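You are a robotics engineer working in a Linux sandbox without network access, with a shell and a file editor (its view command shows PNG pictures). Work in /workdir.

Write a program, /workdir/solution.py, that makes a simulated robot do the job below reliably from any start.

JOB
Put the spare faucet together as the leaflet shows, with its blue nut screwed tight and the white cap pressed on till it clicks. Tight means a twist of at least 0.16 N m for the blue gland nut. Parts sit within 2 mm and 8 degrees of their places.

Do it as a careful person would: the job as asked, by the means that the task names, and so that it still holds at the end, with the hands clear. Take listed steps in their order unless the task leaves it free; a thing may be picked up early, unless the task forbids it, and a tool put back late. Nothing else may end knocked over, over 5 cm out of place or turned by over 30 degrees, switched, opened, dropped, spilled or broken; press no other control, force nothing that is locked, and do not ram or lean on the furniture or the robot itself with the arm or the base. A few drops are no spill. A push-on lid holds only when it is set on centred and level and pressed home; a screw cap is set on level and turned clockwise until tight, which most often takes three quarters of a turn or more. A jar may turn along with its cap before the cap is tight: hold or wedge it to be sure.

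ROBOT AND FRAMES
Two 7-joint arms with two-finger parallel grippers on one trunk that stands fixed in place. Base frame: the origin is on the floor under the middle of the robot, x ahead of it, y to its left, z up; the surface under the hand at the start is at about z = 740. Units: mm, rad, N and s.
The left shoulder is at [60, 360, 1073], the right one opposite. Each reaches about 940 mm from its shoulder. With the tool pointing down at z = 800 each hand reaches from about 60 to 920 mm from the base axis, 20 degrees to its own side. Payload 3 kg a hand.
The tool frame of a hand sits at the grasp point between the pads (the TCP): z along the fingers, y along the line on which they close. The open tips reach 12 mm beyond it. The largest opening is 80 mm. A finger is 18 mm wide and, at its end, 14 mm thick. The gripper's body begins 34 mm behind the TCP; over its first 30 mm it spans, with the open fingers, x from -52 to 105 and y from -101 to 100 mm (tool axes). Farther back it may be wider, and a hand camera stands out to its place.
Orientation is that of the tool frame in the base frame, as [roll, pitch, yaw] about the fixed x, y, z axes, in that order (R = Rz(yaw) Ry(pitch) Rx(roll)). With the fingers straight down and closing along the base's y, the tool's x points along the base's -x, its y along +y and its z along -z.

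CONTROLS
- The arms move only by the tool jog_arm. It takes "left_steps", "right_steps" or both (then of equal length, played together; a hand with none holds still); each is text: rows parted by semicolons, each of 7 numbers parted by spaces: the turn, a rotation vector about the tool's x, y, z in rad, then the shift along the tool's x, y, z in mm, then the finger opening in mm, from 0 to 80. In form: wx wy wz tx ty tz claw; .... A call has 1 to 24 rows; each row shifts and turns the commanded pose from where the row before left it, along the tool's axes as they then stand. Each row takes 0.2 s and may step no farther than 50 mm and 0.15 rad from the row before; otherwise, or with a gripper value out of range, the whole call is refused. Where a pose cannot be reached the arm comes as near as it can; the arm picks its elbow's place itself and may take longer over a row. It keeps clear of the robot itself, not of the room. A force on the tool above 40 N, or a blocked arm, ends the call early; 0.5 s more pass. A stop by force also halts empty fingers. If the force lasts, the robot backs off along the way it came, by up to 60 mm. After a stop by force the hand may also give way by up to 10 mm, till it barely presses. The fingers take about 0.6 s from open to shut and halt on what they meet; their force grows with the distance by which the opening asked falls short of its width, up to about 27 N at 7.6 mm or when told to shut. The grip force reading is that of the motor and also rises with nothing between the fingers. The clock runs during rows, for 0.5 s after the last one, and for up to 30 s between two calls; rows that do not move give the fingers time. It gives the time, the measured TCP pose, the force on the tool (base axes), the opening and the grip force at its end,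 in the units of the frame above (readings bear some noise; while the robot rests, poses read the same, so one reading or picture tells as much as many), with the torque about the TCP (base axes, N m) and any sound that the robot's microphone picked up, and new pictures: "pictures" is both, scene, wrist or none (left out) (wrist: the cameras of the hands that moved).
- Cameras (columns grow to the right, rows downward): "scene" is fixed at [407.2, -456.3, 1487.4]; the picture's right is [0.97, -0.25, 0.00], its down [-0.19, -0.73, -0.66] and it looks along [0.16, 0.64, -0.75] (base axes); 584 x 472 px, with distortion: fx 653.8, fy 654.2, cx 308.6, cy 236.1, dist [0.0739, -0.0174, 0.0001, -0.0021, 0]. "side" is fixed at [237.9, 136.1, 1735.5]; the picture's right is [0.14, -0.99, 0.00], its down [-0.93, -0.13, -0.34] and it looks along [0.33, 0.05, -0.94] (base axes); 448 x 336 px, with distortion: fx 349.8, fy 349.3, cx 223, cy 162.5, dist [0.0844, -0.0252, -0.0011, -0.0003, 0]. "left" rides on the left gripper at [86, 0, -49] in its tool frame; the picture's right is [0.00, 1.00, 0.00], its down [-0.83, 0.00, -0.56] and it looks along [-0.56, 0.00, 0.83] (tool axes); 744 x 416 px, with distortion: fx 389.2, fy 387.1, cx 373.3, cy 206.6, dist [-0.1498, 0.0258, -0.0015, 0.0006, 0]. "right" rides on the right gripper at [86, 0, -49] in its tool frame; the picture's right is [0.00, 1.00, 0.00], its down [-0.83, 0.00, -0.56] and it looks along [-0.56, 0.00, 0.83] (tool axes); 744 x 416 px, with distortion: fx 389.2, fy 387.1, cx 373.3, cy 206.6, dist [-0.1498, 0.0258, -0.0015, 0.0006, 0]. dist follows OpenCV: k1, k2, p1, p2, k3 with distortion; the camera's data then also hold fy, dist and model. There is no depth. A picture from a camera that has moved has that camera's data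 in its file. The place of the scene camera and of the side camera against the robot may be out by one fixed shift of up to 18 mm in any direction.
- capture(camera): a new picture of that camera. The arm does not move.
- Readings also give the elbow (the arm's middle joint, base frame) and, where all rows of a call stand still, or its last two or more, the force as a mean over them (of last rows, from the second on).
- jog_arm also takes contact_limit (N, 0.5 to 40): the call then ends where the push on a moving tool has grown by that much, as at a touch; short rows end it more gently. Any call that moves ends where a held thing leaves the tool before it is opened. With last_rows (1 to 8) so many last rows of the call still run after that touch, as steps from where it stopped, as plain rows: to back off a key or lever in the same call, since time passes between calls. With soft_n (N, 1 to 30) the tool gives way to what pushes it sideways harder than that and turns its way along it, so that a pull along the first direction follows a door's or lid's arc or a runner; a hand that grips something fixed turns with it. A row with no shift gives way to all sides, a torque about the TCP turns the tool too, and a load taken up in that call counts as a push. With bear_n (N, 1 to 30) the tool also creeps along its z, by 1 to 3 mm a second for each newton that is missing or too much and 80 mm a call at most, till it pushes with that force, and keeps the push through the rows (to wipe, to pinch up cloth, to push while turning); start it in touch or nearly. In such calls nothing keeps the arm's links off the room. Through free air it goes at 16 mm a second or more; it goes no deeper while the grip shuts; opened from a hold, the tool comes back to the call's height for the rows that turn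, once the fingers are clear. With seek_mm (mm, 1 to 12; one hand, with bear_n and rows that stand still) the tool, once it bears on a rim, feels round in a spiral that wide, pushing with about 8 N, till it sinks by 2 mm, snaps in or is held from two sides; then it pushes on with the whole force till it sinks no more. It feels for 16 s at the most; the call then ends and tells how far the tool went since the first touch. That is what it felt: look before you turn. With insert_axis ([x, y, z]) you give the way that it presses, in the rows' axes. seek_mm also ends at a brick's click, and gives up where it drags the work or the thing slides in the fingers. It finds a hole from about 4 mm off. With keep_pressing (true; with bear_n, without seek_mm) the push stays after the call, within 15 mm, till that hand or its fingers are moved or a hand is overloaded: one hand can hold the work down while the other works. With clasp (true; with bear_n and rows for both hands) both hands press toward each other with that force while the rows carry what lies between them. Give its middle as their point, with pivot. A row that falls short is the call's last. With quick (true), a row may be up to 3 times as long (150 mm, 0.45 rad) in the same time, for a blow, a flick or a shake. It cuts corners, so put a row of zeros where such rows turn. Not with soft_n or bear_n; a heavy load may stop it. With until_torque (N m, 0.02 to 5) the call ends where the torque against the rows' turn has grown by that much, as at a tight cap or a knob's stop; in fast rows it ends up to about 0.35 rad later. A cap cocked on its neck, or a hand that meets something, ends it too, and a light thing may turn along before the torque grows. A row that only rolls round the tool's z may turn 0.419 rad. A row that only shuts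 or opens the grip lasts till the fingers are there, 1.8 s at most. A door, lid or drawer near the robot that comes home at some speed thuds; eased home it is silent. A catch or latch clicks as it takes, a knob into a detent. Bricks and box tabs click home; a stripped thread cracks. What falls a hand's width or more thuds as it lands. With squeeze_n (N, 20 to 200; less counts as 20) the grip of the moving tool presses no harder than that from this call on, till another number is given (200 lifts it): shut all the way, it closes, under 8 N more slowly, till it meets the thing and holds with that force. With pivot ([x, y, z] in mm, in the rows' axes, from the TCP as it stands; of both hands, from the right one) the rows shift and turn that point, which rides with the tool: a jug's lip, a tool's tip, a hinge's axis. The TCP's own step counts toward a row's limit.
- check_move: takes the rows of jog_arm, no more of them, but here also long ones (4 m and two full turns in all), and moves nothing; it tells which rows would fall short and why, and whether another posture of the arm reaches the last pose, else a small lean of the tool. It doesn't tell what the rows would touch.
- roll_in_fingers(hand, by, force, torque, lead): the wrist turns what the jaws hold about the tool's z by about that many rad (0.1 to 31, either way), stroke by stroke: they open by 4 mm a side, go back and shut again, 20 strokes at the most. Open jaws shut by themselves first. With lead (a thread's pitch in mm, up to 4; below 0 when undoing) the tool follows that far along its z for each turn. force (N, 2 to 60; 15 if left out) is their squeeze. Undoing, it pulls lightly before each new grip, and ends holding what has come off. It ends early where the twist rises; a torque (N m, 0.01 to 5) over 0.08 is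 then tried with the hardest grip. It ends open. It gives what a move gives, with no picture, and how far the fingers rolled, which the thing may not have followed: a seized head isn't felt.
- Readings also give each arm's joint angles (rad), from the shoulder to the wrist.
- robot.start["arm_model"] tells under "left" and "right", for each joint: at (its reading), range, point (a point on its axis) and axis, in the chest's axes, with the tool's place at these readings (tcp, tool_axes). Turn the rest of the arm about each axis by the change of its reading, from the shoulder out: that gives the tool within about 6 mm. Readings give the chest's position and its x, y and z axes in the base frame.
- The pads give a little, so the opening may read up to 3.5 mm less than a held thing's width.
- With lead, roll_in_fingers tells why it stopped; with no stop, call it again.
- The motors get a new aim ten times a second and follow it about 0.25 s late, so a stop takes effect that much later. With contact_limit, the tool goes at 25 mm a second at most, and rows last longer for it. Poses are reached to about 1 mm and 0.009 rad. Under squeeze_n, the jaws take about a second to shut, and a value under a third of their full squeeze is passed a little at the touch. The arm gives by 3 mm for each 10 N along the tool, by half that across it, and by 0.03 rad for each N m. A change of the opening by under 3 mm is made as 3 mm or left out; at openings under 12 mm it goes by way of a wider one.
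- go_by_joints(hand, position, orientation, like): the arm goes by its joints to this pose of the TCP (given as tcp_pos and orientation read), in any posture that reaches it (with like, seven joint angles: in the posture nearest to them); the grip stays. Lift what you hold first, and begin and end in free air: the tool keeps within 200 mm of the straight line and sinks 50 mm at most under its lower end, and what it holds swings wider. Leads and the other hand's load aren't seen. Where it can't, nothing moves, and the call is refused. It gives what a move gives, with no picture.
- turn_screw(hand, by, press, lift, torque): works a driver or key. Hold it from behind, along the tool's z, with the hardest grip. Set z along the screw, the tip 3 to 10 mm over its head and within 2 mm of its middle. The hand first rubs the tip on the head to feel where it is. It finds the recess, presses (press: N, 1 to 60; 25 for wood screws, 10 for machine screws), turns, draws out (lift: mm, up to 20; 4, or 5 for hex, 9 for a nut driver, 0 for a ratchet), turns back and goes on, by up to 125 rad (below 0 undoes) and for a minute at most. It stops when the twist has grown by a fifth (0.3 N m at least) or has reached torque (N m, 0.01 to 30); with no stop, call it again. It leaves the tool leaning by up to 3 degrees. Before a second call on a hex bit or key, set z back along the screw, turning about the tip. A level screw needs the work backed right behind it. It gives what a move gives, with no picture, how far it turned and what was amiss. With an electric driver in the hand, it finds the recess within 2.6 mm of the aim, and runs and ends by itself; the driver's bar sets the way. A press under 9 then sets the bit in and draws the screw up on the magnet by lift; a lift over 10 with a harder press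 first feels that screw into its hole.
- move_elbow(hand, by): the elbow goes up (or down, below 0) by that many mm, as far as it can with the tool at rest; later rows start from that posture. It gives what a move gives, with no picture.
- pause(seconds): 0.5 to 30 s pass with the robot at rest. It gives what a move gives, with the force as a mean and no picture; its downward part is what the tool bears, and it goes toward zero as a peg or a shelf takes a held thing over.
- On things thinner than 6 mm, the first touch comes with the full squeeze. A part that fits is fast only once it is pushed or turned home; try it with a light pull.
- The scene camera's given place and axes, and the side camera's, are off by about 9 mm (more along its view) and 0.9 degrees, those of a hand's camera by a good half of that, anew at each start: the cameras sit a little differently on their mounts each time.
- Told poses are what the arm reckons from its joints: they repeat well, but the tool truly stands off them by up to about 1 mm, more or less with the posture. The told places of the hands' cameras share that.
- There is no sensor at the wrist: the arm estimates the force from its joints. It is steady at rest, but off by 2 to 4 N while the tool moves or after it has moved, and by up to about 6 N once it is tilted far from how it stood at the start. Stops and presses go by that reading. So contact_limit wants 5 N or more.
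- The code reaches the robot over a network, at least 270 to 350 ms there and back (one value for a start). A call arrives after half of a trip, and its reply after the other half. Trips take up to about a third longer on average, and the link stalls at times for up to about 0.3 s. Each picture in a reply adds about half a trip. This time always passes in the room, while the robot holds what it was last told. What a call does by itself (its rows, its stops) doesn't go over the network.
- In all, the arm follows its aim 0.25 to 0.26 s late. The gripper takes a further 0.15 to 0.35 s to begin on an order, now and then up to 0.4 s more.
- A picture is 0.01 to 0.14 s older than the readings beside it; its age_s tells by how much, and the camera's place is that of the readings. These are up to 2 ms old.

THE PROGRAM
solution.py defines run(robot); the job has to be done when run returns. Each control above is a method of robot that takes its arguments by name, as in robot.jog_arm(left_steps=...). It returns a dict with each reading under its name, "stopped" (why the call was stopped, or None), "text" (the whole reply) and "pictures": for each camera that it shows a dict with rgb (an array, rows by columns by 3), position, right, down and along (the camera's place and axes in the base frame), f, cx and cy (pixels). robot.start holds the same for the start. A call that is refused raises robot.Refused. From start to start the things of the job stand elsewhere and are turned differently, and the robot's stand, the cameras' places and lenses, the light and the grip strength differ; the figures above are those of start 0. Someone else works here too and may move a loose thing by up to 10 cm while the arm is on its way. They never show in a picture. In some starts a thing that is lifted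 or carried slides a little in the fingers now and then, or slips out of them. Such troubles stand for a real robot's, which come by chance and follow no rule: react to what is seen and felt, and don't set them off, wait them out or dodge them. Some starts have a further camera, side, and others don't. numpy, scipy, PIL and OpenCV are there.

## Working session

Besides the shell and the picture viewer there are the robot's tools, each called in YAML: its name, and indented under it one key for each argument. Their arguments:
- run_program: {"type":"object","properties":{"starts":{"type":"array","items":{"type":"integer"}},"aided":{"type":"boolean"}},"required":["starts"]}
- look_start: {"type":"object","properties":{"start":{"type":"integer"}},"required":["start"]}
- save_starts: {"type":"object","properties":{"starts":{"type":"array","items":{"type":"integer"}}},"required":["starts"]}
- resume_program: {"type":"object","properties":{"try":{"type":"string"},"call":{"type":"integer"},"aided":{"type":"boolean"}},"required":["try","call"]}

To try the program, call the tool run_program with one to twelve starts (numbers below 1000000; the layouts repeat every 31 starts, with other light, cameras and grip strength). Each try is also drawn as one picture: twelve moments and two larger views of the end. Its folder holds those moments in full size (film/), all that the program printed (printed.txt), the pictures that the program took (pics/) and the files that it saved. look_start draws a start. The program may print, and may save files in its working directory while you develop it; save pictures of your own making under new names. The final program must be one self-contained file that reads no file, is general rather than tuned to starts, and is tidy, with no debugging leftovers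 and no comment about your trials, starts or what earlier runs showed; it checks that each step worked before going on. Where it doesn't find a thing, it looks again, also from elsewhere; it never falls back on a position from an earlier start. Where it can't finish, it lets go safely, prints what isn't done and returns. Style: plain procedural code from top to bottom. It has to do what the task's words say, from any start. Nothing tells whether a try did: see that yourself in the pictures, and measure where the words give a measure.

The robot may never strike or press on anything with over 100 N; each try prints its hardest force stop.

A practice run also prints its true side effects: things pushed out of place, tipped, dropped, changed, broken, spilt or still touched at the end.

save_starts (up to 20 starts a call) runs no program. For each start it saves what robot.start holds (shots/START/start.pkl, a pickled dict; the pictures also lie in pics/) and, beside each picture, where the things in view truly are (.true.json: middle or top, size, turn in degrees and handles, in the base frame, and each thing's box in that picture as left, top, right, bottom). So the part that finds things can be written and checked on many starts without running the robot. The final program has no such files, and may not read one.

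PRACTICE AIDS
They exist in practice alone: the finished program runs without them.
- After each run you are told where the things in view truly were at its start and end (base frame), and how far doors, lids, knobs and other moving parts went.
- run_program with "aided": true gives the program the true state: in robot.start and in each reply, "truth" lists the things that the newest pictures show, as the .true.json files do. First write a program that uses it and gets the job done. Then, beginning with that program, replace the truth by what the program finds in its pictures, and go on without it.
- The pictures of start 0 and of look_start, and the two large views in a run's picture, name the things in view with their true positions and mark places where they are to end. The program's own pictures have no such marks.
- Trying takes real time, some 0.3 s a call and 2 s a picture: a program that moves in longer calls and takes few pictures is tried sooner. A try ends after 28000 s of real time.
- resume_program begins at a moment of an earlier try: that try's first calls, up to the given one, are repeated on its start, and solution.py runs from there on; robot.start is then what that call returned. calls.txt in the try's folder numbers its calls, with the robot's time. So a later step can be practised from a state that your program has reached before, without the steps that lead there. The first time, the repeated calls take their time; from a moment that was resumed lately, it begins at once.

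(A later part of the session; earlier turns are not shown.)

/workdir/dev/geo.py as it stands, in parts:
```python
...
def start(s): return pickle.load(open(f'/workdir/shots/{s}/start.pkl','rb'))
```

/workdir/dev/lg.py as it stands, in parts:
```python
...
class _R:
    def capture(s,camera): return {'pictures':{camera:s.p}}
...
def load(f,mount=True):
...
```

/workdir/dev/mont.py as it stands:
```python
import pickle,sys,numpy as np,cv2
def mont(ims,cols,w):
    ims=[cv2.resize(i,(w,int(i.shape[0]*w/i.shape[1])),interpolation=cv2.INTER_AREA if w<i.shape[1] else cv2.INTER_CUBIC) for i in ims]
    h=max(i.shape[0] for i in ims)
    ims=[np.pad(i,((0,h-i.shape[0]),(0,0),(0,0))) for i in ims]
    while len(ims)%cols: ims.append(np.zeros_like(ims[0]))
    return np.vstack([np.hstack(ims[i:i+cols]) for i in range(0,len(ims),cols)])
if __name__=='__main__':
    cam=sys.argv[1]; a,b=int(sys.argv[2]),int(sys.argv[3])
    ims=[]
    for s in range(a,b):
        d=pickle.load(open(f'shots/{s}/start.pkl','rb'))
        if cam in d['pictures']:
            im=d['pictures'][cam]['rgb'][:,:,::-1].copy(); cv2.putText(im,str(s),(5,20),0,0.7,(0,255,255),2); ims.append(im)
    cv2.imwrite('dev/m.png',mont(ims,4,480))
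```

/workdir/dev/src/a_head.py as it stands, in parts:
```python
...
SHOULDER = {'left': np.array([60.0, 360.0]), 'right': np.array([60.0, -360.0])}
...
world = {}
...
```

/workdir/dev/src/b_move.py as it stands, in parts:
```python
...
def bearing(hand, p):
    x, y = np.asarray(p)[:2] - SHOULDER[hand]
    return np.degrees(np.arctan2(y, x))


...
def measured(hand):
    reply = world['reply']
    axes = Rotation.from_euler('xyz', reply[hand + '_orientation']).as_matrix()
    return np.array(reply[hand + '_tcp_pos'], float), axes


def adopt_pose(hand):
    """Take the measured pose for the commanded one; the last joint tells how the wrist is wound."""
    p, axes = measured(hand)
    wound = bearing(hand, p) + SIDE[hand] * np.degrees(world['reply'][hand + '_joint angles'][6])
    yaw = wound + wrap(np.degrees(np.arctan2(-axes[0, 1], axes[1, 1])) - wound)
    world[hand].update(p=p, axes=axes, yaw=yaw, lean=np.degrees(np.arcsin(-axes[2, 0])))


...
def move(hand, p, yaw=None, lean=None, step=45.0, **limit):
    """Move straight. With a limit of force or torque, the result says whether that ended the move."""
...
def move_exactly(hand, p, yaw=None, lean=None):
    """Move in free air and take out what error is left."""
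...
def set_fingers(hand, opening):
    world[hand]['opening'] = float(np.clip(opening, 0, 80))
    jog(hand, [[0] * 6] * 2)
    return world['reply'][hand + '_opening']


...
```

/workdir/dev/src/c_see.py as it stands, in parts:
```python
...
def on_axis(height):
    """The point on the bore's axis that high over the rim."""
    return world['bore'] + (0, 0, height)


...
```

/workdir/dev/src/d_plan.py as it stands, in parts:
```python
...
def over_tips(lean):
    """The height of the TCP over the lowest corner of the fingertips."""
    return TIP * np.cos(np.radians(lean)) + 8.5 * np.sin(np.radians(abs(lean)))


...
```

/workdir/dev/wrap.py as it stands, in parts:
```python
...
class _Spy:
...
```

```bash
cd /workdir; cat dev/src/e_steps.py; cat dev/wrap.py dev/build.sh dev/ed.py dev/lg.py dev/trace.py
```

```text
# ---------------------------------------------------------------- fitting a part

def tcp_for(height, yaw):
    """The TCP that puts the held part's foot on the bore's axis, that high over the rim."""
    return on_axis(height) - frame(yaw, world['lean']) @ world['held']['offset']


def press(force, **options):
    """Push down with this force; returns how far the hand sank and what was heard."""
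    before = measured('left')[0][2]
    jog('left', [[0] * 6] * 6, bear_n=force, **options)
    adopt_pose('left')
    return before - world['left']['p'][2], world['reply'].get('heard') or ''


def put_on(name):
    """Bring the held part down the bore's axis, as far as it goes or the fingers can follow it."""
    hand, part = 'left', PARTS[name]
    top = 0 if 'spindle' in world['todo'] else SPINDLE_TOP
    goal = -4 if name == 'nut' else max(part['seat'], 0.8 - part['tips'])
    yaw = fitting_yaw(name, world['held']['turned'])
    travel(hand, tcp_for(top + 12, yaw), yaw, world['lean'])
    if name == 'disc':                    # it may have turned in the fingers
        yaw = fitting_yaw(name, disc_windows(shoot(hand), on_axis(top + 12)) - yaw)
    else:
        debug_shot(hand)
    move_exactly(hand, tcp_for(top + 2, yaw), yaw)
    aim = tcp_for(goal, yaw)
    move(hand, aim - (0, 0, 0 if goal > part['seat'] and name != 'nut' else 2), step=1.5, contact_limit=7)
    short = measured(hand)[0][2] - aim[2]
    print(name, 'short', round(short, 1))
    for _ in range(2):
        if short > 2.5:
            short -= press(8, seek_mm=3)[0]
            print('  after seek', round(short, 1), world['reply']['stopped'][28:80])
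    if short > (2.5 if top == 0 and name != 'spindle' else 7):
        raise Trouble('it does not go in')
    if name == 'cap' and not any('snap' in press(force)[1] for force in (14, 20, 26)):
        raise Trouble('it did not click')
    let_go()


def look_at_faucet(back, height):
    """A picture from this far beside the bore's axis and this high over the rim, or the nearest in reach."""
    hand = 'left'
    az = bearing(hand, world['bore'])
    for nearer in range(0, 200, 4):
        for yaw in (0, az + 45, az + 80):
            p = on_axis(height) - back * spin(yaw)[:, 0] - frame(yaw, 0) @ CAMERA - nearer * spin(az)[:, 0]
            if in_reach(hand, p, yaw, 0):
                travel(hand, p, yaw, 0)
                return shoot(hand)
    raise Trouble('the faucet is out of reach')


def lever_error():
    """How far the lever's handle points off the spout, or None if there is no handle."""
    direction, width = direction_of([look_at_faucet(90, 160)], 'blue', 52, PARTS['lever']['seat'] + 5)
    print('lever', round(direction, 1), round(width, 1))
    return wrap(direction - world['spout']) if 10 < width < 25 else None


def seen_in_place(name):
    """Whether a look from above shows the part's top where it belongs."""
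    if name == 'lever':
        return lever_error() is not None
    part = PARTS[name]
    cam = look_at_faucet(30, 125) if part['seat'] < -15 else look_at_faucet(60, 140)
    radius, _, top = part['drums'][0]
    away = heading(cam, world['bore'])
    if name == 'strainer':
        points = np.vstack([arc(r, 1.5, away, 80)[0] for r in (3, 5, 7)])
    else:
        points = arc(0.8 * radius, top, away + 180 * (part['seat'] > -20), 70)[0]
    tones = sample(cam['tones'], project(cam, points + on_axis(part['seat'])))
    rim = sample(cam['tones'], project(cam, arc(16.3, 0, 0, 180)[0] + world['bore']))
    light = tones[:, 0] - np.median(rim[:, 0])
    matches = {'strainer': light > -1.25, 'seat ring': light < -1.2, 'disc': light > -0.8}
    share = np.mean(matches.get(name, colour_masks(tones)[part['colour']]))
    print('  seen', name, round(share, 2), np.round(np.median(light), 2), np.round(np.median(tones, axis=0), 2),
          )
    return share > 0.6


def seat_spindle():
    """Press the parts home through the spindle, whose height tells if they all lie flat."""
    hand, top = 'left', on_axis(SPINDLE_TOP + TIP)
    world[hand]['opening'] = 0
    travel(hand, top + (0, 0, 14), 0, world['lean'])
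    move(hand, top - (0, 0, 3), step=1.5, contact_limit=7)
    for force in (12, 25):
        press(force)
        high = world[hand]['p'][2] - top[2]
        print('  spindle high', round(high, 1))
        if high < 1.8:
            break
    move(hand, top + (0, 0, 5))
    if abs(high) > 2.5:
        raise Trouble('the parts in the bore do not lie flat')
    square_spindle()


def square_spindle():
    """Shut the fingers on the spindle's square, which turns it, and set it in line with the spout."""
    hand, p, yaw = 'left', on_axis(PARTS['lever']['seat'] + 3 + TIP), wrap(world['spout'], 90)
    for turn in (0, -25, 25):
        set_fingers(hand, 24)
        move_exactly(hand, p, yaw + turn)
        width = set_fingers(hand, 0)
        print('  square', turn, width)
        if abs(width - SQUARE) < 1:
            move(hand, p, yaw)
            set_fingers(hand, 24)
            return
    set_fingers(hand, 24)
    raise Trouble('the spindle could not be turned')


def screw_nut():
    """Turn the nut down by quarter turns until it holds a twist well over the one asked for."""
    hand, lean = 'left', world['lean']
    p, yaw = on_axis(over_tips(lean)), bearing(hand, world['bore']) + 45
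    world[hand]['opening'] = 54
    travel(hand, p, yaw, lean)
    total = 0
    for _ in range(20):
        move_exactly(hand, p, yaw, lean)
        set_fingers(hand, 0)
        stopped = move(hand, p - (0, 0, 1), yaw - 90, until_torque=0.3)
        twist = world['reply'][hand + '_wrist_torque'][2]
        turned = yaw - world[hand]['yaw']
        total += turned
        set_fingers(hand, 54)
        twist = world['reply'][hand + '_wrist_torque'][2] - twist
        if stopped:
            print('  stroke', round(total), round(turned), round(twist, 2))
        if stopped and turned < 20 and twist > 0.2:
            if total < 800:
                break
            return
    raise Trouble('the nut did not run down and tighten')


def straighten_lever():
    """Shut the fingers on the handle over the spout until it points along it."""
    hand = 'left'
    for _ in range(3):
        error = lever_error()
        if error is None:
            break
        if abs(error) < 3:
            return
        world[hand]['opening'] = 70
        p = on_axis(PARTS['lever']['seat'] - 2 + TIP) + 45 * spin(world['spout'])[:, 0]
        travel(hand, p, wrap(world['spout'], 180), 0)
        set_fingers(hand, 14)
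        set_fingers(hand, 40)
    raise Trouble('the lever does not point along the spout')


FINISH = {'spindle': seat_spindle, 'nut': screw_nut, 'lever': straighten_lever, 'cap': straighten_lever}


def recover():
    """Get the hands free and up after a step that failed."""
    if 'held' in world:
        hand = world['held']['hand']
        rise(hand)
        if world['reply'][hand + '_opening'] > world['held']['width'] - 5:
            set_down()
        else:
            let_go()
    for hand in SHOULDER:
        rise(hand)


def fit(name):
    """Fetch the part and put it on until it is seen in its place, then make it fast."""
    for _ in range(6):
        try:
            while not take(name):
                set_down()
            put_on(name)
        except Trouble as trouble:
            print(f'{name}: {trouble}')
            recover()
        if name not in world['parts'] and seen_in_place(name):
            if name in FINISH:
                FINISH[name]()
            return
    raise Trouble(f'the {name} could not be fitted')


def prepare():
    """Find the faucet, the parts and what is in the way."""
    cams = survey()
    rough = max((spot_bore(cam) for cam in cams), key=lambda spot: spot[0])[1]
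    p, yaw, lean = view_pose(rough, 260, bearing('left', rough), 0)
    travel('left', drawn_in('left', p, yaw, lean), yaw, lean)
    score, world['bore'] = spot_bore(shoot('left'))
    calibrate_on_bore()
    world['left']['calibrated'] = True
    cams = [mounted(cam, world['left']['mount']) for cam in cams]
    note_parts(cams)
    map_obstacles(cams)
    beyond = np.linalg.norm(world['bore'][:2] - SHOULDER['left']) - REACH
    world['lean'] = float(np.ceil(np.degrees(np.arcsin(max(0, beyond) / (0.68 * WRIST)))))


def run(robot):
    world.clear()
    world.update(robot=robot, reply=robot.start, parts={}, todo=list(PARTS), failed=[], fixed=np.zeros((0, 3)))
    for hand in SHOULDER:
        world[hand] = dict(opening=80.0, mount=np.zeros(6))
        adopt_pose(hand)
    try:
        prepare()
        for name in PARTS:
            fit(name)
            world['todo'].remove(name)
    except (Trouble, Lost, robot.Refused) as trouble:
        print(f'Not done: {", ".join(world["todo"])} ({trouble})')
    try:
        recover()
        park('left')
    except (Trouble, robot.Refused) as trouble:
        print(f'The hands could not be moved clear ({trouble})')


# ======== development logging (not part of the program)
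import pickle as _pickle, sys as _sys, time as _time
_KEY={'strainer':'strainer','seat ring':'seat ring','disc':'valve disc','spindle':'spindle','packing ring':'packing','nut':'gland','lever':'faucet lever','cap':'lever cap'}
_log={'n':0,'truth':{}}
class _Spy:
    def __init__(s,r): s.r=r; s.start=r.start; s.Refused=r.Refused
    def __getattr__(s,k):
        f=getattr(s.r,k)
        def g(**kw):
            r=f(**kw)
            if k=='capture':
                fr=_sys._getframe(2); fr=fr.f_back if fr.f_code.co_name=='debug_shot' else fr; h=kw['camera']; tag=fr.f_code.co_name; name=world['todo'][0].replace(' ','') if world.get('todo') else 'end'
                for t in r.get('truth',[]): _log['truth'][t['name']]=t
                p=dict(r['pictures'][h]); p['rgb']=cv2.imencode('.png',p['rgb'])[1]
                W={q:world[q] for q in ('held','bore','lean','spout','parts','todo') if q in world}
                _log['n']+=1
                _pickle.dump(dict(pic=p,hand=h,arm=dict(world[h]),reply={a:b for a,b in world['reply'].items() if a not in('pictures','arm_model','truth')},truth=r.get('truth'),world=W),open(f"p{_log['n']:03d}_{name}_{tag}.pkl",'wb'))
                if 'held' in world and r.get('truth'):
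                    H=world['held']; t=[t for t in r['truth'] if _KEY[H['name']] in t['name']]
                    if t:
                        t=t[0]; P,A=measured(h); c=np.array(t['centre'],float)
                        if H['name']=='lever': c-=28.5*spin(t['yaw'])[:,0]
                        c[2]-=t['size'][2]/2 if t['tilt']<1 else PARTS[H['name']]['drums'][-1][2]/2
                        e=(c-P)@A-H['offset']
                        if (np.abs(e).max()>1.9 or t['tilt']>2) and not H['tipped']: print('   ~slid',H['name'],tag,_log['n'],np.round(e,1),'tilt',t['tilt'],'yaw',round(wrap(t['yaw']-world[h]['yaw']-H['turned'])))
            elif isinstance(r,dict):
                if k=='move_elbow': _log['el']=_log.get('el',0)+1; False and print('   ~elbow',world['reply'][kw['hand']+'_elbow'],r[kw['hand']+'_elbow'],r['stopped'],round(r['clock']-world['reply']['clock'],1),np.round(np.array(r[kw['hand']+'_tcp_pos'])-world['reply'][kw['hand']+'_tcp_pos'],1))
                if r.get('heard'): print('   ~heard',r['heard'],r['clock'])
                if r.get('stopped') and 'as much as was asked' not in r['stopped'] and 'torque grew' not in r['stopped'] and 'it sank' not in r['stopped'] and k=='jog_arm': print('   ~stop',r['clock'],r['stopped'][:150],r['left_tcp_pos'],r['left_opening'])
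                _log['elbow']=max(_log.get('elbow',0),r['left_elbow'][1]); _log['q7']=max(_log.get('q7',0),abs(r['left_joint angles'][6]) if k=='jog_arm' else 0)
            return r
        return g
def debug_shot(hand): shoot(hand)
_run=run; _choose=choose_grip; _prepare=prepare
def choose_grip(name):
    c=_choose(name); k=(name,c['hand'],c['lean'],c['direct'],round(c['yaw']/8),round(c['p'][0]/20))
    if k!=_log.get('c'): print('  plan',name,c['hand'][0],round(c['yaw']),round(c['lean']),'' if c['direct'] else f"relay {c['release']} w{c['width']}",*np.round(world['parts'][name]['pose'][[0,1,3]]).astype(int),world['parts'][name]['tipped'] or '')
    _log['c']=k; return c
def prepare():
    _prepare(); print('prepared',np.round(world['bore'],2),np.round(world['left']['mount'][:3],1),'lean',world['lean'],'missing',[n for n in PARTS if n not in world['parts']])
    _pickle.dump({k:v for k,v in world.items() if k not in('robot','reply')},open('world.pkl','wb'))
def run(robot):
    t=_time.process_time()
    try: _run(_Spy(robot))
    finally: print('END',_log.get('el'),'elbow',_log.get('elbow'),'q7',_log.get('q7'),'cpu',round(_time.process_time()-t),'pics',_log['n'],'todo',world.get('todo'))
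#!/bin/bash
cd /workdir; cat dev/src/[a-z]_*.py > dev/prog.py
if [ "$1" = final ]; then cp dev/prog.py solution.py; else cat dev/prog.py dev/wrap.py $2 > solution.py; fi
python -c "import ast;ast.parse(open('solution.py').read())"; wc -l solution.py
A,B,C,D,E_=['/workdir/dev/src/'+n for n in('a_head.py','b_move.py','c_see.py','d_plan.py','e_steps.py')]
def sub(f,a,b):
    s=open(f).read(); assert s.count(a)==1,(f,s.count(a),a); open(f,'w').write(s.replace(a,b))
def fn(f,name,new):
    """replace a whole top-level function"""
    import re
    s=open(f).read(); m=re.search(r'^def '+name+r'\(.*?(?=^\S|\Z)',s[s.index('def '+name+'('):],re.S|re.M)
    i=s.index('def '+name+'('); j=re.search(r'\n\n\n(?=\S)|\Z',s[i:]).start()+i
    tail=s[j:]
    if not new: tail=tail.lstrip('\n')
    open(f,'w').write(s[:i]+new.strip('\n')+(tail if tail or not new else '\n\n\n'))
import sys,glob,pickle,os; sys.path.insert(0,'/workdir/dev')
import prog
from prog import *
from mont import mont
KEY={'strainer':'strainer','seat ring':'seat ring','disc':'valve disc','spindle':'spindle','packing ring':'packing','nut':'gland','lever':'faucet lever','cap':'lever cap'}
NAME={k.replace(' ',''):k for k in KEY}
class _R:
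    def capture(s,camera): return {'pictures':{camera:s.p}}
_rb=_R()
def load(f,mount=True):
    d=pickle.load(open(f,'rb')); p=dict(d['pic']); p['rgb']=cv2.imdecode(p['rgb'],-1); h=d['hand']
    world['robot']=_rb; _rb.p=p; world[h]=dict(d['arm']); world['reply']=d['reply']
    world.pop('held',None); world['spout']=180; world['todo']=list(PARTS); world.update(d['world'])
    if 'wood' not in world[h]:
        w=pickle.load(open(os.path.dirname(f)+'/world.pkl','rb'))
        if 'wood' in w[h]: world[h]['wood']=w[h]['wood']
    cam=shoot(h); d['rgb']=p['rgb']; d['cam']=cam
    b=os.path.basename(f)[:-4].split('_',2); d['name']=NAME.get(b[1]); d['tag']=b[2]; d['n']=int(b[0][1:])
    return d
def true(d,name):
    t=[t for t in d['truth'] or [] if KEY[name] in t['name']]
    return t[0] if t else None
def true_pose(d,name):
    t=true(d,name)
    if not t: return None
    c=np.array(t['centre'],float)
    if name=='lever': c-=28.5*spin(t['yaw'])[:,0]
    return np.r_[c[:2],t['foot_top_z'][0],t['yaw']]
def tile(d,centre=None,half=110,size=400,label='',marks=(),gamma=0.75):
    im=d['rgb'][:,:,::-1]
    if centre is None: k=size/744; o=np.zeros(2); out=cv2.resize(im,None,fx=k,fy=k,interpolation=cv2.INTER_AREA)
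    else:
        k=size/(2*half); o=np.asarray(centre)-half
        out=cv2.warpAffine(im,np.array([[k,0,-k*o[0]],[0,k,-k*o[1]]]),(size,size),flags=cv2.INTER_CUBIC)
    out=(255*(out/255.)**gamma).astype(np.uint8)
    for pts,col in marks:
        for q in np.reshape(pts,(-1,2)): cv2.circle(out,tuple(int(v) for v in np.clip((q-o)*k*8,-1e5,1e5)),10,col,-1,cv2.LINE_AA,3)
    out=np.ascontiguousarray(out[::-1,::-1]); cv2.putText(out,label,(4,16),0,0.5,(0,255,255),1,cv2.LINE_AA); return out
def save(ims,cols): cv2.imwrite('/workdir/dev/m.png',mont(ims,cols,ims[0].shape[1]))
if __name__=='__main__':
    run=glob.glob(f'/workdir/runs/{sys.argv[1]}*')[0]; cols=int(sys.argv[2]); ims=[]
    for n in sys.argv[3:]:
        for f in sorted(glob.glob(f'{run}/p{int(n):03d}*' if n.isdigit() else f'{run}/p*{n}*')):
            d=load(f); ims.append(tile(d,size=1900//cols,label=os.path.basename(f)[:-4]))
    save(ims,cols)
import sys; sys.path.insert(0,'dev')
from lg import *
run=glob.glob(f'runs/{sys.argv[1]}*')[0]; last={}
for f in sorted(glob.glob(run+'/p*.pkl')):
    d=pickle.load(open(f,'rb'))
    for n in sys.argv[2:]:
        t=true(d,n)
        if t:
            s=(t['centre'],t['yaw'],t['tilt'])
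            if s!=last.get(n): print(os.path.basename(f)[:-4],n,*s,'| hand',np.round(d['arm']['p']),round(d['arm']['yaw']),round(d['arm']['lean']), round(d['world']['held']['turned']) if 'held' in d['world'] else '')
            last[n]=s
```

```bash
cd /workdir; dev/build.sh; ls runs | tail -5
```

```text
1145 solution.py
022_start148
023_start129
023_start148
024_start5
025_start5
```

run_program:
  starts: [155,157,161,182]
  aided: true

```text
start 155: the program ran to its end; ended at 601 s after 359 calls; force stops 0; side effects: none; picture: runs/026_start155/film.png
truly, at the start (base frame, mm): steel strainer cup middle [523.0, 339.0, 746.0], turned 26.0 degrees; black seat ring middle [761.0, 17.0, 745.0], turned -22.0 degrees; white valve disc middle [453.0, 209.0, 745.0], turned 14.0 degrees; brass spindle middle [549.0, -76.0, 766.0], turned 70.0 degrees; red packing ring middle [622.0, 95.0, 745.0], turned 74.0 degrees; blue faucet lever middle [670.0, 246.0, 746.0], turned 32.0 degrees; blue gland nut middle [587.0, 8.0, 748.0], turned 95.0 degrees; white lever cap middle [723.0, 469.0, 746.0], turned 109.0 degrees
truly, at the end (base frame, mm): steel strainer cup middle [720.0, 170.0, 800.0], turned 26.0 degrees; black seat ring middle [720.0, 170.0, 811.0], turned 8.0 degrees; white valve disc middle [720.0, 170.0, 822.0], turned 91.0 degrees; brass spindle middle [720.0, 170.0, 854.0], turned 89.0 degrees; red packing ring middle [720.0, 170.0, 841.0], turned 44.0 degrees; blue faucet lever middle [670.0, 246.0, 746.0], turned 32.0 degrees; blue gland nut middle [720.0, 170.0, 844.0], turned 126.0 degrees; white lever cap middle [723.0, 469.0, 746.0], turned 109.0 degrees; fan wheel middle [620.0, -360.0, 761.0], turned -90.0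 degrees
prepared [719.2  169.91 845.  ] [-0.9  4.2  2.2] lean 0.0 missing []
  plan strainer l 0 0  521 340 0 
strainer short -0.3
  seen strainer 0.91 -0.93 [-0.83  0.1  -0.15]
  plan seat ring l -30 0  760 18 0 
seat ring short 0.1
  seen seat ring 1.0 -1.8 [-1.56 -0.06  0.25]
  plan disc l -90 0  451 207 0 
disc short -0.1
  seen disc 1.0 -0.23 [-0.06 -0.1   0.27]
  plan spindle l -40 0  547 -75 0 
   look True 0.67 [548.2 -75.1 740.    0. ]
spindle short -0.3
  seen spindle 1.0 -0.95 [-0.92  0.19 -1.1 ]
  spindle high -1.4
  square 0 7.5
  plan packing ring l 30 0  623 94 0 
packing ring short 1.6
  seen packing ring 1.0 -0.78 [-0.82  0.77  0.14]
  plan nut l -30 0  586 8 0 
nut short -0.0
  seen nut 1.0 0.02 [-0.68 -0.66  1.3 ]
  stroke 1080 90 -0.04
  stroke 1089 9 -0.01
  stroke 1099 10 0.0
  stroke 1109 10 0.08
  stroke 1119 10 0.02
  stroke 1129 10 -0.02
  stroke 1139 9 -0.03
  stroke 1148 10 -0.01
  stroke 1158 9 0.01
Not done: nut, lever, cap (the nut did not run down and tighten)
END 1 elbow 385.0 q7 1.602 cpu 19 pics 42 todo ['nut', 'lever', 'cap']

start 157: the program ran to its end; ended at 296 s after 206 calls; force stops 0; side effects: none; picture: runs/026_start157/film.png
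truly, at the start (base frame, mm): steel strainer cup middle [643.0, 420.0, 746.0], turned 145.0 degrees; black seat ring middle [573.0, 287.0, 745.0], turned -80.0 degrees; white valve disc middle [704.0, 445.0, 745.0], turned -44.0 degrees; brass spindle middle [640.0, 163.0, 766.0], turned 53.0 degrees; red packing ring middle [641.0, 80.0, 745.0], turned -175.0 degrees; blue faucet lever middle [702.0, 22.0, 746.0], turned -12.0 degrees; blue gland nut middle [531.0, -85.0, 748.0], turned -169.0 degrees; white lever cap middle [716.0, 361.0, 746.0], turned 145.0 degrees; fan wheel middle [620.0, -410.0, 761.0], turned -90.0 degrees
truly, at the end (base frame, mm): steel strainer cup middle [720.0, 121.0, 800.0], turned 139.0 degrees; black seat ring middle [720.0, 120.0, 811.0], turned -69.0 degrees; white valve disc middle [720.0, 120.0, 822.0], turned -92.0 degrees; brass spindle middle [640.0, 163.0, 766.0], turned 53.0 degrees; red packing ring middle [641.0, 80.0, 745.0], turned -175.0 degrees; blue faucet lever middle [702.0, 22.0, 746.0], turned -12.0 degrees; blue gland nut middle [531.0, -85.0, 748.0], turned -169.0 degrees; white lever cap middle [716.0, 361.0, 746.0], turned 145.0 degrees; fan wheel middle [620.0, -410.0, 761.0], turned -90.0 degrees
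prepared [720.21 120.15 845.  ] [ 2.5 -1.2  2.1] lean 0.0 missing ['spindle', 'packing ring']
  plan strainer l 30 0  702 444 0 
  plan strainer l 10 0  643 420 0 
strainer short -0.4
  seen strainer 0.91 -0.87 [-0.81  0.16 -0.14]
  plan seat ring l -10 0  573 287 0 
seat ring short 0.9
  seen seat ring 1.0 -1.6 [-1.53  0.01  0.27]
  plan disc l 70 0  707 444 0 
  out [5. 3. 0.]
disc short -0.5
  seen disc 1.0 -0.08 [-0.02 -0.03  0.26]
Not done: spindle, packing ring, nut, lever, cap (the spindle is nowhere to be seen)
END 1 elbow 380.0 q7 1.681 cpu 18 pics 41 todo ['spindle', 'packing ring', 'nut', 'lever', 'cap']

start 161: the program ran to its end; ended at 200 s after 137 calls; force stops 0; side effects: none; picture: runs/026_start161/film.png
truly, at the start (base frame, mm): steel strainer cup middle [561.0, -28.0, 746.0], turned 37.0 degrees; black seat ring middle [648.0, 299.0, 745.0], turned 174.0 degrees; white valve disc middle [600.0, 97.0, 745.0], turned -95.0 degrees; brass spindle middle [678.0, -119.0, 766.0], turned -39.0 degrees; red packing ring middle [713.0, 417.0, 745.0], turned -69.0 degrees; blue faucet lever middle [773.0, -7.0, 746.0], turned 6.0 degrees; blue gland nut middle [586.0, -191.0, 748.0], turned 122.0 degrees; white lever cap middle [505.0, 112.0, 746.0], turned 156.0 degrees; fan wheel middle [570.0, -460.0, 761.0], turned -90.0 degrees
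truly, at the end (base frame, mm): steel strainer cup middle [671.0, 70.0, 800.0], turned 108.0 degrees; black seat ring middle [670.0, 70.0, 811.0], turned -178.0 degrees; white valve disc middle [600.0, 97.0, 745.0], turned -95.0 degrees; brass spindle middle [678.0, -119.0, 766.0], turned -39.0 degrees; red packing ring middle [713.0, 417.0, 745.0], turned -69.0 degrees; blue faucet lever middle [773.0, -7.0, 746.0], turned 6.0 degrees; blue gland nut middle [586.0, -191.0, 748.0], turned 122.0 degrees; white lever cap middle [505.0, 112.0, 746.0], turned 156.0 degrees; faucet leaflet middle [929.0, 154.0, 873.0], turned -89.0 degrees
prepared [669.69  70.19 845.  ] [ 0.5 -2.6 -3.1] lean 0.0 missing []
  plan strainer l -80 0  559 -27 0 
strainer short -0.1
  seen strainer 0.91 -0.87 [-0.64  0.1  -0.14]
  plan seat ring l -10 0  646 299 0 
seat ring short -0.0
  seen seat ring 1.0 -1.91 [-1.77 -0.04  0.25]
  plan disc r 100 -24 relay -24 w26.5 599 94 0 
disc: the right hand did not see it stay in one place
   ~stop 200.0 stopped in row 1 (left hand): the arm was blocked (forearm on something outside); the commanded pose is now the measured one [400.3, 391.3, 1049.7] 43.2
Not done: disc, spindle, packing ring, nut, lever, cap (stopped in row 1 (left hand): the arm was blocked (forearm on something outside); the commanded pose is now the measured one)
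END 2 elbow 416.0 q7 1.778 cpu 11 pics 26 todo ['disc', 'spindle', 'packing ring', 'nut', 'lever', 'cap']

start 182: the program ran to its end; ended at 668 s after 403 calls; force stops 0; side effects: none; picture: runs/026_start182/film.png
truly, at the start (base frame, mm): steel strainer cup middle [552.0, 62.0, 746.0], turned -149.0 degrees; black seat ring middle [784.0, 167.0, 745.0], turned -89.0 degrees; white valve disc middle [641.0, 181.0, 745.0], turned -166.0 degrees; brass spindle middle [623.0, 97.0, 766.0], turned 31.0 degrees; red packing ring middle [569.0, 7.0, 745.0], turned -75.0 degrees; blue faucet lever middle [578.0, -72.0, 746.0], turned 118.0 degrees; blue gland nut middle [702.0, -77.0, 748.0], turned 77.0 degrees; white lever cap middle [707.0, 233.0, 746.0], turned 102.0 degrees; fan wheel middle [570.0, -460.0, 761.0], turned -90.0 degrees; blower side plate middle [737.0, -459.0, 765.0], turned -70.0 degrees; faucet leaflet middle [915.0, 14.0, 873.0], turned -91.0 degrees
truly, at the end (base frame, mm): steel strainer cup middle [670.0, 70.0, 800.0], turned -9.0 degrees; black seat ring middle [670.0, 70.0, 811.0], turned -98.0 degrees; white valve disc middle [670.0, 70.0, 822.0], turned -89.0 degrees; brass spindle middle [670.0, 70.0, 854.0], turned -179.0 degrees; red packing ring middle [669.0, 70.0, 841.0], turned -95.0 degrees; blue faucet lever middle [578.0, -72.0, 746.0], turned 118.0 degrees; blue gland nut middle [670.0, 70.0, 844.0], turned 110.0 degrees; white lever cap middle [707.0, 233.0, 746.0], turned 102.0 degrees; fan wheel middle [570.0, -460.0, 761.0], turned -90.0 degrees
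prepared [668.95  69.97 845.  ] [ 1.5 -2.1  1.2] lean 0.0 missing []
  plan strainer l -140 0  550 63 0 
  out [-42.   0.   0.]
strainer short 0.2
  seen strainer 0.87 -0.78 [-0.53  0.06 -0.07]
  plan seat ring l 10 0  783 167 0 
seat ring short 1.1
  seen seat ring 1.0 -1.84 [-1.67 -0.05  0.25]
  plan disc l -130 0  547 59 0 
   look False 0.0 [545.   54.3 740.   12.2]
  plan disc l -90 0  640 182 0 
disc short -0.3
  seen disc 1.0 -0.25 [-0.06 -0.09  0.26]
  plan spindle l -90 26 relay 26 w11 622 98 0 
   ~slid spindle take 35 [ 2.1  1.  -0.5] tilt 0 yaw 30
  out [0. 6. 0.]
  plan spindle l -40 0  410 60 89 
spindle short 0.3
  seen spindle 1.0 -0.73 [-0.7   0.19 -1.02]
  spindle high -0.8
  square 0 7.5
  plan packing ring l 20 0  568 7 0 
packing ring short -0.9
  seen packing ring 1.0 -0.77 [-0.74  0.77  0.14]
  plan nut l -30 0  700 -77 0 
nut short 0.9
  seen nut 1.0 0.02 [-0.62 -0.62  1.27]
  stroke 1064 74 0.16
  stroke 1083 20 0.08
  stroke 1084 1 0.17
  stroke 1091 7 0.19
  stroke 1096 4 0.15
  stroke 1102 6 0.17
  stroke 1107 6 0.08
  stroke 1116 9 0.18
  stroke 1121 4 0.15
Not done: nut, lever, cap (the nut did not run down and tighten)
END 9 elbow 427.0 q7 2.093 cpu 28 pics 50 todo ['nut', 'lever', 'cap']
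```

```bash
cd /workdir; ls runs/026_start155 | head -60; tail -50 runs/026_start155/calls.txt | cut -c1-220
```

```text
calls.txt
film
film.png
p001_strainer_survey.pkl
p002_strainer_survey.pkl
p003_strainer_survey.pkl
p004_strainer_survey.pkl
p005_strainer_prepare.pkl
p006_strainer_calibrate_on_bore.pkl
p007_strainer_calibrate_on_bore.pkl
p008_strainer_calibrate_on_bore.pkl
p009_strainer_calibrate_on_bore.pkl
p010_strainer_calibrate_on_bore.pkl
p011_strainer_calibrate_on_bore.pkl
p012_strainer_calibrate_on_bore.pkl
p013_strainer_look_closely.pkl
p014_strainer_look_closely.pkl
p015_strainer_take.pkl
p016_strainer_put_on.pkl
p017_strainer_look_at_faucet.pkl
p018_seatring_look_closely.pkl
p019_seatring_look_closely.pkl
p020_seatring_take.pkl
p021_seatring_put_on.pkl
p022_seatring_look_at_faucet.pkl
p023_disc_look_closely.pkl
p024_disc_look_closely.pkl
p025_disc_take.pkl
p026_disc_put_on.pkl
p027_disc_look_at_faucet.pkl
p028_spindle_look_closely.pkl
p029_spindle_look_closely.pkl
p030_spindle_take.pkl
p031_spindle_put_on.pkl
p032_spindle_look_at_faucet.pkl
p033_packingring_look_closely.pkl
p034_packingring_look_closely.pkl
p035_packingring_take.pkl
p036_packingring_put_on.pkl
p037_packingring_look_at_faucet.pkl
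p038_nut_look_closely.pkl
p039_nut_look_closely.pkl
p040_nut_take.pkl
p041_nut_put_on.pkl
p042_nut_look_at_faucet.pkl
pics
printed.txt
solution.py
world.pkl
310 513.1 s jog_arm
311 518.0 s jog_arm
312 519.1 s jog_arm
313 520.2 s jog_arm
314 521.2 s jog_arm
315 523.5 s jog_arm
316 527.4 s jog_arm
317 529.0 s jog_arm
318 533.9 s jog_arm
319 534.9 s jog_arm
320 536.0 s jog_arm
321 537.0 s jog_arm
322 539.3 s jog_arm
323 540.6 s jog_arm
324 542.3 s jog_arm
325 543.6 s jog_arm
326 545.7 s jog_arm
327 547.2 s jog_arm
328 548.7 s jog_arm
329 550.3 s jog_arm
330 551.5 s jog_arm
331 553.7 s jog_arm
332 555.2 s jog_arm
333 556.9 s jog_arm
334 558.4 s jog_arm
335 560.6 s jog_arm
336 562.1 s jog_arm
337 563.7 s jog_arm
338 565.2 s jog_arm
339 567.4 s jog_arm
340 568.8 s jog_arm
341 570.5 s jog_arm
342 572.0 s jog_arm
343 574.0 s jog_arm
344 575.5 s jog_arm
345 577.1 s jog_arm
346 578.6 s jog_arm
347 581.0 s jog_arm
348 582.4 s jog_arm
349 584.0 s jog_arm
350 585.6 s jog_arm
351 587.8 s jog_arm
352 589.1 s jog_arm
353 590.8 s jog_arm
354 592.3 s jog_arm
355 596.0 s jog_arm
356 597.1 s jog_arm
357 598.2 s jog_arm
358 599.3 s jog_arm
359 600.5 s jog_arm
```

View /workdir/runs/026_start155/film.png

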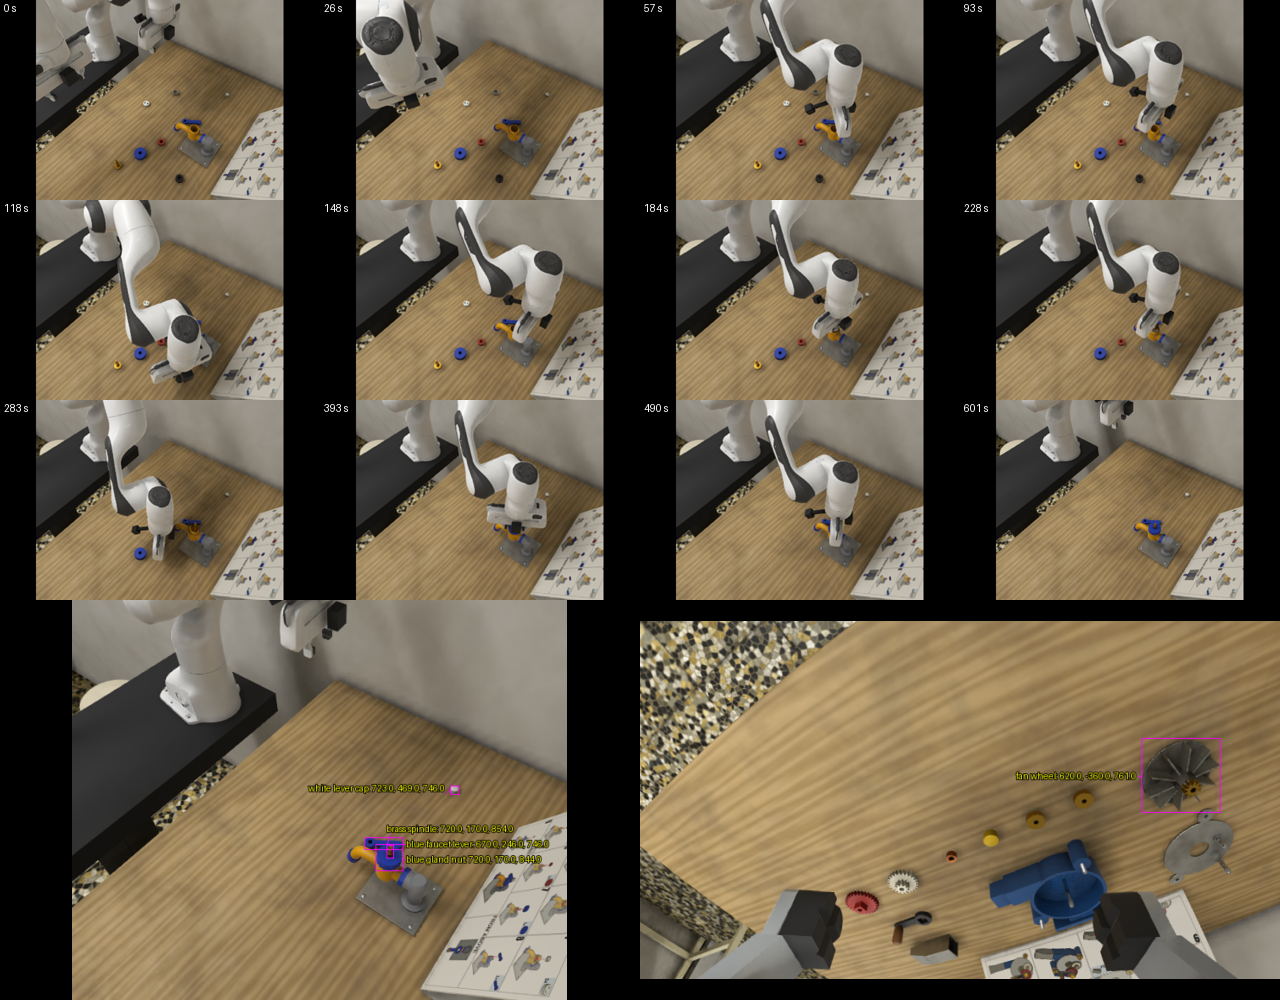

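```bash
cd /workdir; cat > /tmp/x.py <<'EOF'

def setup(robot, run):
    w=_pickle.load(open(f'/workdir/runs/{run}/world.pkl','rb'))
    world.clear(); world.update(w); world.update(robot=_Spy(robot),reply=robot.start)
    for h in SHOULDER:
        adopt_pose(h); world[h]['opening']=robot.start[h+'_opening'] if robot.start[h+'_gripper_force']<8 else 0
def st(tag):
    r=world['reply']; P,A=measured('left')
    print(tag,'yaw %.1f'%np.degrees(np.arctan2(-A[0,1],A[1,1])),'z',P[2],'T',r['left_wrist_torque'],'F',r['left_contact_force'],'op',r['left_opening'],r['left_gripper_force'],(r['stopped'] or '')[28:70])
def nut():
    t=[t for t in world['robot'].r.capture(camera='left')['truth'] if 'gland' in t['name']]
    print('   nut',t[0]['yaw'] if t else None, t[0]['centre'] if t else None)
def run(robot):
    setup(robot,'026_start155'); hand='left'; st('start')
    p, yaw = on_axis(over_tips(0)), bearing(hand, world['bore']) + 45
    set_fingers(hand,54); st('open')
    for k in range(4):
        move_exactly(hand,p,yaw,0); st('back'); nut()
        set_fingers(hand,0); st('shut')
        s=move(hand,p-(0,0,1),yaw-90,until_torque=0.3); st('turn'); nut()
        if s:
            world['reply']=robot.pause(seconds=1); st('pause')
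            for j in range(4):
                move(hand,world[hand]['p'],world[hand]['yaw']-1.5); st('  step'); nut()
        set_fingers(hand,54); st('open')
EOF
dev/build.sh dev /tmp/x.py; sed -n 300,320p runs/026_start155/calls.txt
```

```text
1170 solution.py
300 490.6 s jog_arm
301 492.6 s jog_arm
302 496.1 s jog_arm
303 497.5 s jog_arm
304 502.4 s jog_arm
305 503.4 s jog_arm
306 504.4 s jog_arm
307 505.5 s jog_arm
308 507.6 s jog_arm
309 511.5 s jog_arm
310 513.1 s jog_arm
311 518.0 s jog_arm
312 519.1 s jog_arm
313 520.2 s jog_arm
314 521.2 s jog_arm
315 523.5 s jog_arm
316 527.4 s jog_arm
317 529.0 s jog_arm
318 533.9 s jog_arm
319 534.9 s jog_arm
320 536.0 s jog_arm
```

resume_program:
  try: "026_start155"
  call: 312
  aided: true

```text
start 155: the program ran to its end; ended at 584 s after 54 calls; force stops 0; side effects: none; picture: runs/027_start155/film.png
truly, at the start (base frame, mm): steel strainer cup middle [523.0, 339.0, 746.0], turned 26.0 degrees; black seat ring middle [761.0, 17.0, 745.0], turned -22.0 degrees; white valve disc middle [453.0, 209.0, 745.0], turned 14.0 degrees; brass spindle middle [549.0, -76.0, 766.0], turned 70.0 degrees; red packing ring middle [622.0, 95.0, 745.0], turned 74.0 degrees; blue faucet lever middle [670.0, 246.0, 746.0], turned 32.0 degrees; blue gland nut middle [587.0, 8.0, 748.0], turned 95.0 degrees; white lever cap middle [723.0, 469.0, 746.0], turned 109.0 degrees
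truly, at the end (base frame, mm): steel strainer cup middle [720.0, 170.0, 800.0], turned 26.0 degrees; black seat ring middle [720.0, 170.0, 811.0], turned 8.0 degrees; white valve disc middle [720.0, 170.0, 822.0], turned 91.0 degrees; brass spindle middle [720.0, 170.0, 854.0], turned 89.0 degrees; red packing ring middle [720.0, 170.0, 841.0], turned 44.0 degrees; blue faucet lever middle [670.0, 246.0, 746.0], turned 32.0 degrees; blue gland nut middle [720.0, 170.0, 844.0], turned 126.0 degrees; white lever cap middle [723.0, 469.0, 746.0], turned 109.0 degrees; faucet leaflet middle [976.0, 243.0, 873.0], turned -91.0 degrees; fan wheel middle [620.0, -360.0, 761.0], turned -90.0 degrees
, -0.03, -0.08] F [0.4, 0.2, -1.7] op 43.1 26.9 
  step yaw 19.3 z 857.5 T [0.09, -0.03, 0.6] F [0.4, 0.1, -1.9] op 43.1 26.8 
   nut 125.0 [720.0, 170.0, 844.0]
  step yaw 17.8 z 857.6 T [0.07, -0.13, 0.58] F [0.3, 0.4, -1.0] op 43.3 27.1 
   nut 125.0 [720.0, 170.0, 844.0]
  step yaw 16.2 z 857.6 T [0.14, -0.05, 0.59] F [-0.5, 0.4, -1.2] op 43.6 26.8 
   nut 125.0 [720.0, 170.0, 844.0]
  step yaw 14.6 z 857.6 T [0.22, -0.11, 0.43] F [-1.3, -0.6, 0.0] op 43.7 27.0 
   nut 125.0 [720.0, 170.0, 844.0]
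open yaw 13.5 z 857.7 T [0.25, -0.02, -0.18] F [0.1, -0.5, -0.8] op 53.7 0.2 
back yaw 29.1 z 857.7 T [0.13, 0.0, 0.03] F [0.7, -0.3, -0.2] op 53.7 0.0 
   nut 126.0 [720.0, 170.0, 844.0]
shut yaw 28.9 z 857.7 T [0.2, -0.06, 0.04] F [0.0, -0.5, -0.1] op 44.0 26.7 
turn yaw 19.3 z 857.7 T [0.19, 0.04, 0.14] F [1.1, 0.2, -0.2] op 43.2 24.6 : the torque grew by the amount asked; the
   nut 125.0 [720.0, 170.0, 844.0]
pause yaw 19.4 z 857.7 T [0.16, 0.02, 0.17] F [1.8, -0.2, -0.3] op 43.1 24.5 
  step yaw 19.1 z 857.7 T [0.17, -0.02, 0.74] F [0.3, -0.7, -0.5] op 43.1 24.5 
   nut 125.0 [720.0, 170.0, 844.0]
  step yaw 17.1 z 857.7 T [0.14, -0.04, 0.72] F [0.0, 0.2, -1.7] op 43.5 25.7 
   nut 125.0 [720.0, 170.0, 844.0]
  step yaw 15.9 z 857.7 T [0.31, -0.25, 0.6] F [-1.2, -1.5, -1.5] op 43.6 26.0 
   nut 125.0 [720.0, 170.0, 844.0]
  step yaw 14.3 z 857.7 T [0.16, -0.1, 0.53] F [-0.4, -1.0, -0.8] op 43.8 26.3 
   nut 125.0 [720.0, 170.0, 844.0]
open yaw 13.2 z 857.7 T [0.2, -0.09, -0.05] F [-0.3, -0.3, -0.7] op 53.8 0.1 
back yaw 28.7 z 857.7 T [0.09, -0.09, -0.07] F [-0.3, 0.5, 0.0] op 53.8 0.0 
   nut 126.0 [720.0, 170.0, 844.0]
shut yaw 28.6 z 857.8 T [0.15, -0.02, -0.21] F [2.8, -2.3, -1.2] op 43.9 26.6 
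turn yaw 19.1 z 857.8 T [0.23, -0.25, -0.02] F [-2.3, 0.1, -0.4] op 43.3 25.5 : the torque grew by the amount asked; the
   nut 126.0 [720.0, 170.0, 844.0]
pause yaw 19.3 z 857.8 T [0.18, -0.23, 0.08] F [-2.4, 0.7, -0.5] op 43.1 25.2 
  step yaw 19.2 z 857.8 T [0.23, -0.24, 0.67] F [-2.5, 0.5, 0.0] op 43.2 24.9 
   nut 125.0 [720.0, 170.0, 844.0]
  step yaw 17.5 z 857.8 T [0.35, -0.07, 0.6] F [-0.8, -0.4, -1.5] op 43.4 25.0 
   nut 125.0 [720.0, 170.0, 844.0]
  step yaw 15.8 z 857.8 T [0.53, -0.18, 0.61] F [-1.2, -2.4, 0.4] op 43.7 25.9 
   nut 125.0 [720.0, 170.0, 844.0]
  step yaw 14.2 z 857.8 T [0.37, -0.06, 0.54] F [-0.1, -1.4, -0.1] op 43.8 26.7 
   nut 125.0 [720.0, 170.0, 844.0]
open yaw 13.1 z 857.9 T [0.2, 0.02, 0.02] F [0.6, -0.2, -0.6] op 53.8 0.1
```

```bash
cd /workdir; cat runs/027_start155/printed.txt | head -40
```

```text
start yaw 28.8 z 857.5 T [0.14, -0.03, -0.1] F [-0.3, 0.9, -1.4] op 54.1 0.1 
open yaw 28.9 z 857.6 T [0.12, -0.02, -0.1] F [-0.3, 1.0, -1.3] op 54.1 0.0 
back yaw 28.9 z 857.5 T [0.22, -0.01, 0.03] F [0.5, -0.3, -1.0] op 54.1 0.0 
   nut -137.0 [720.0, 170.0, 844.0]
shut yaw 28.8 z 857.6 T [0.19, -0.03, 0.05] F [0.0, 0.2, -0.1] op 43.1 26.8 
turn yaw -60.6 z 857.0 T [0.12, 0.0, 0.25] F [3.1, 0.4, 2.1] op 43.1 27.2 
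   nut 134.0 [720.0, 170.0, 844.0]
open yaw -61.2 z 856.0 T [-0.05, -0.15, -0.05] F [-1.0, 1.5, -1.2] op 54.1 0.1 
back yaw 28.9 z 857.4 T [0.28, 0.03, -0.03] F [0.9, -0.2, -0.6] op 54.1 0.1 
   nut 134.0 [720.0, 170.0, 844.0]
shut yaw 28.9 z 857.6 T [0.18, 0.06, -0.05] F [1.5, 0.5, 0.3] op 43.1 27.0 
turn yaw 19.4 z 857.5 T [0.1, -0.03, -0.13] F [0.3, 0.7, -1.7] op 43.2 27.4 : the torque grew by the amount asked; the
   nut 126.0 [720.0, 170.0, 844.0]
pause yaw 19.5 z 857.5 T [0.11, -0.03, -0.08] F [0.4, 0.2, -1.7] op 43.1 26.9 
  step yaw 19.3 z 857.5 T [0.09, -0.03, 0.6] F [0.4, 0.1, -1.9] op 43.1 26.8 
   nut 125.0 [720.0, 170.0, 844.0]
  step yaw 17.8 z 857.6 T [0.07, -0.13, 0.58] F [0.3, 0.4, -1.0] op 43.3 27.1 
   nut 125.0 [720.0, 170.0, 844.0]
  step yaw 16.2 z 857.6 T [0.14, -0.05, 0.59] F [-0.5, 0.4, -1.2] op 43.6 26.8 
   nut 125.0 [720.0, 170.0, 844.0]
  step yaw 14.6 z 857.6 T [0.22, -0.11, 0.43] F [-1.3, -0.6, 0.0] op 43.7 27.0 
   nut 125.0 [720.0, 170.0, 844.0]
open yaw 13.5 z 857.7 T [0.25, -0.02, -0.18] F [0.1, -0.5, -0.8] op 53.7 0.2 
back yaw 29.1 z 857.7 T [0.13, 0.0, 0.03] F [0.7, -0.3, -0.2] op 53.7 0.0 
   nut 126.0 [720.0, 170.0, 844.0]
shut yaw 28.9 z 857.7 T [0.2, -0.06, 0.04] F [0.0, -0.5, -0.1] op 44.0 26.7 
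turn yaw 19.3 z 857.7 T [0.19, 0.04, 0.14] F [1.1, 0.2, -0.2] op 43.2 24.6 : the torque grew by the amount asked; the
   nut 125.0 [720.0, 170.0, 844.0]
pause yaw 19.4 z 857.7 T [0.16, 0.02, 0.17] F [1.8, -0.2, -0.3] op 43.1 24.5 
  step yaw 19.1 z 857.7 T [0.17, -0.02, 0.74] F [0.3, -0.7, -0.5] op 43.1 24.5 
   nut 125.0 [720.0, 170.0, 844.0]
  step yaw 17.1 z 857.7 T [0.14, -0.04, 0.72] F [0.0, 0.2, -1.7] op 43.5 25.7 
   nut 125.0 [720.0, 170.0, 844.0]
  step yaw 15.9 z 857.7 T [0.31, -0.25, 0.6] F [-1.2, -1.5, -1.5] op 43.6 26.0 
   nut 125.0 [720.0, 170.0, 844.0]
  step yaw 14.3 z 857.7 T [0.16, -0.1, 0.53] F [-0.4, -1.0, -0.8] op 43.8 26.3 
   nut 125.0 [720.0, 170.0, 844.0]
open yaw 13.2 z 857.7 T [0.2, -0.09, -0.05] F [-0.3, -0.3, -0.7] op 53.8 0.1 
back yaw 28.7 z 857.7 T [0.09, -0.09, -0.07] F [-0.3, 0.5, 0.0] op 53.8 0.0 
   nut 126.0 [720.0, 170.0, 844.0]
```

```bash
cd /workdir; grep -c heard runs/027_start155/printed.txt; ls runs/026_start157 | tr '\n' ' '; python dev/lg.py 026_start157 3 1 2 3 4 5 30 31 32 33 34 35 36
```

```text
0
calls.txt film film.png p001_strainer_survey.pkl p002_strainer_survey.pkl p003_strainer_survey.pkl p004_strainer_survey.pkl p005_strainer_prepare.pkl p006_strainer_calibrate_on_bore.pkl p007_strainer_calibrate_on_bore.pkl p008_strainer_calibrate_on_bore.pkl p009_strainer_calibrate_on_bore.pkl p010_strainer_calibrate_on_bore.pkl p011_strainer_calibrate_on_bore.pkl p012_strainer_calibrate_on_bore.pkl p013_strainer_look_closely.pkl p014_strainer_look_closely.pkl p015_strainer_look_closely.pkl p016_strainer_look_closely.pkl p017_strainer_take.pkl p018_strainer_put_on.pkl p019_strainer_look_at_faucet.pkl p020_seatring_look_closely.pkl p021_seatring_look_closely.pkl p022_seatring_take.pkl p023_seatring_put_on.pkl p024_seatring_look_at_faucet.pkl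 p025_disc_look_closely.pkl p026_disc_look_closely.pkl p027_disc_take.pkl p028_disc_put_on.pkl p029_disc_look_at_faucet.pkl p030_spindle_survey.pkl p031_spindle_survey.pkl p032_spindle_survey.pkl p033_spindle_survey.pkl p034_spindle_survey.pkl p035_spindle_survey.pkl p036_spindle_survey.pkl p037_spindle_survey.pkl p038_spindle_survey.pkl p039_spindle_survey.pkl p040_spindle_survey.pkl p041_spindle_survey.pkl pics printed.txt solution.py world.pkl 
```

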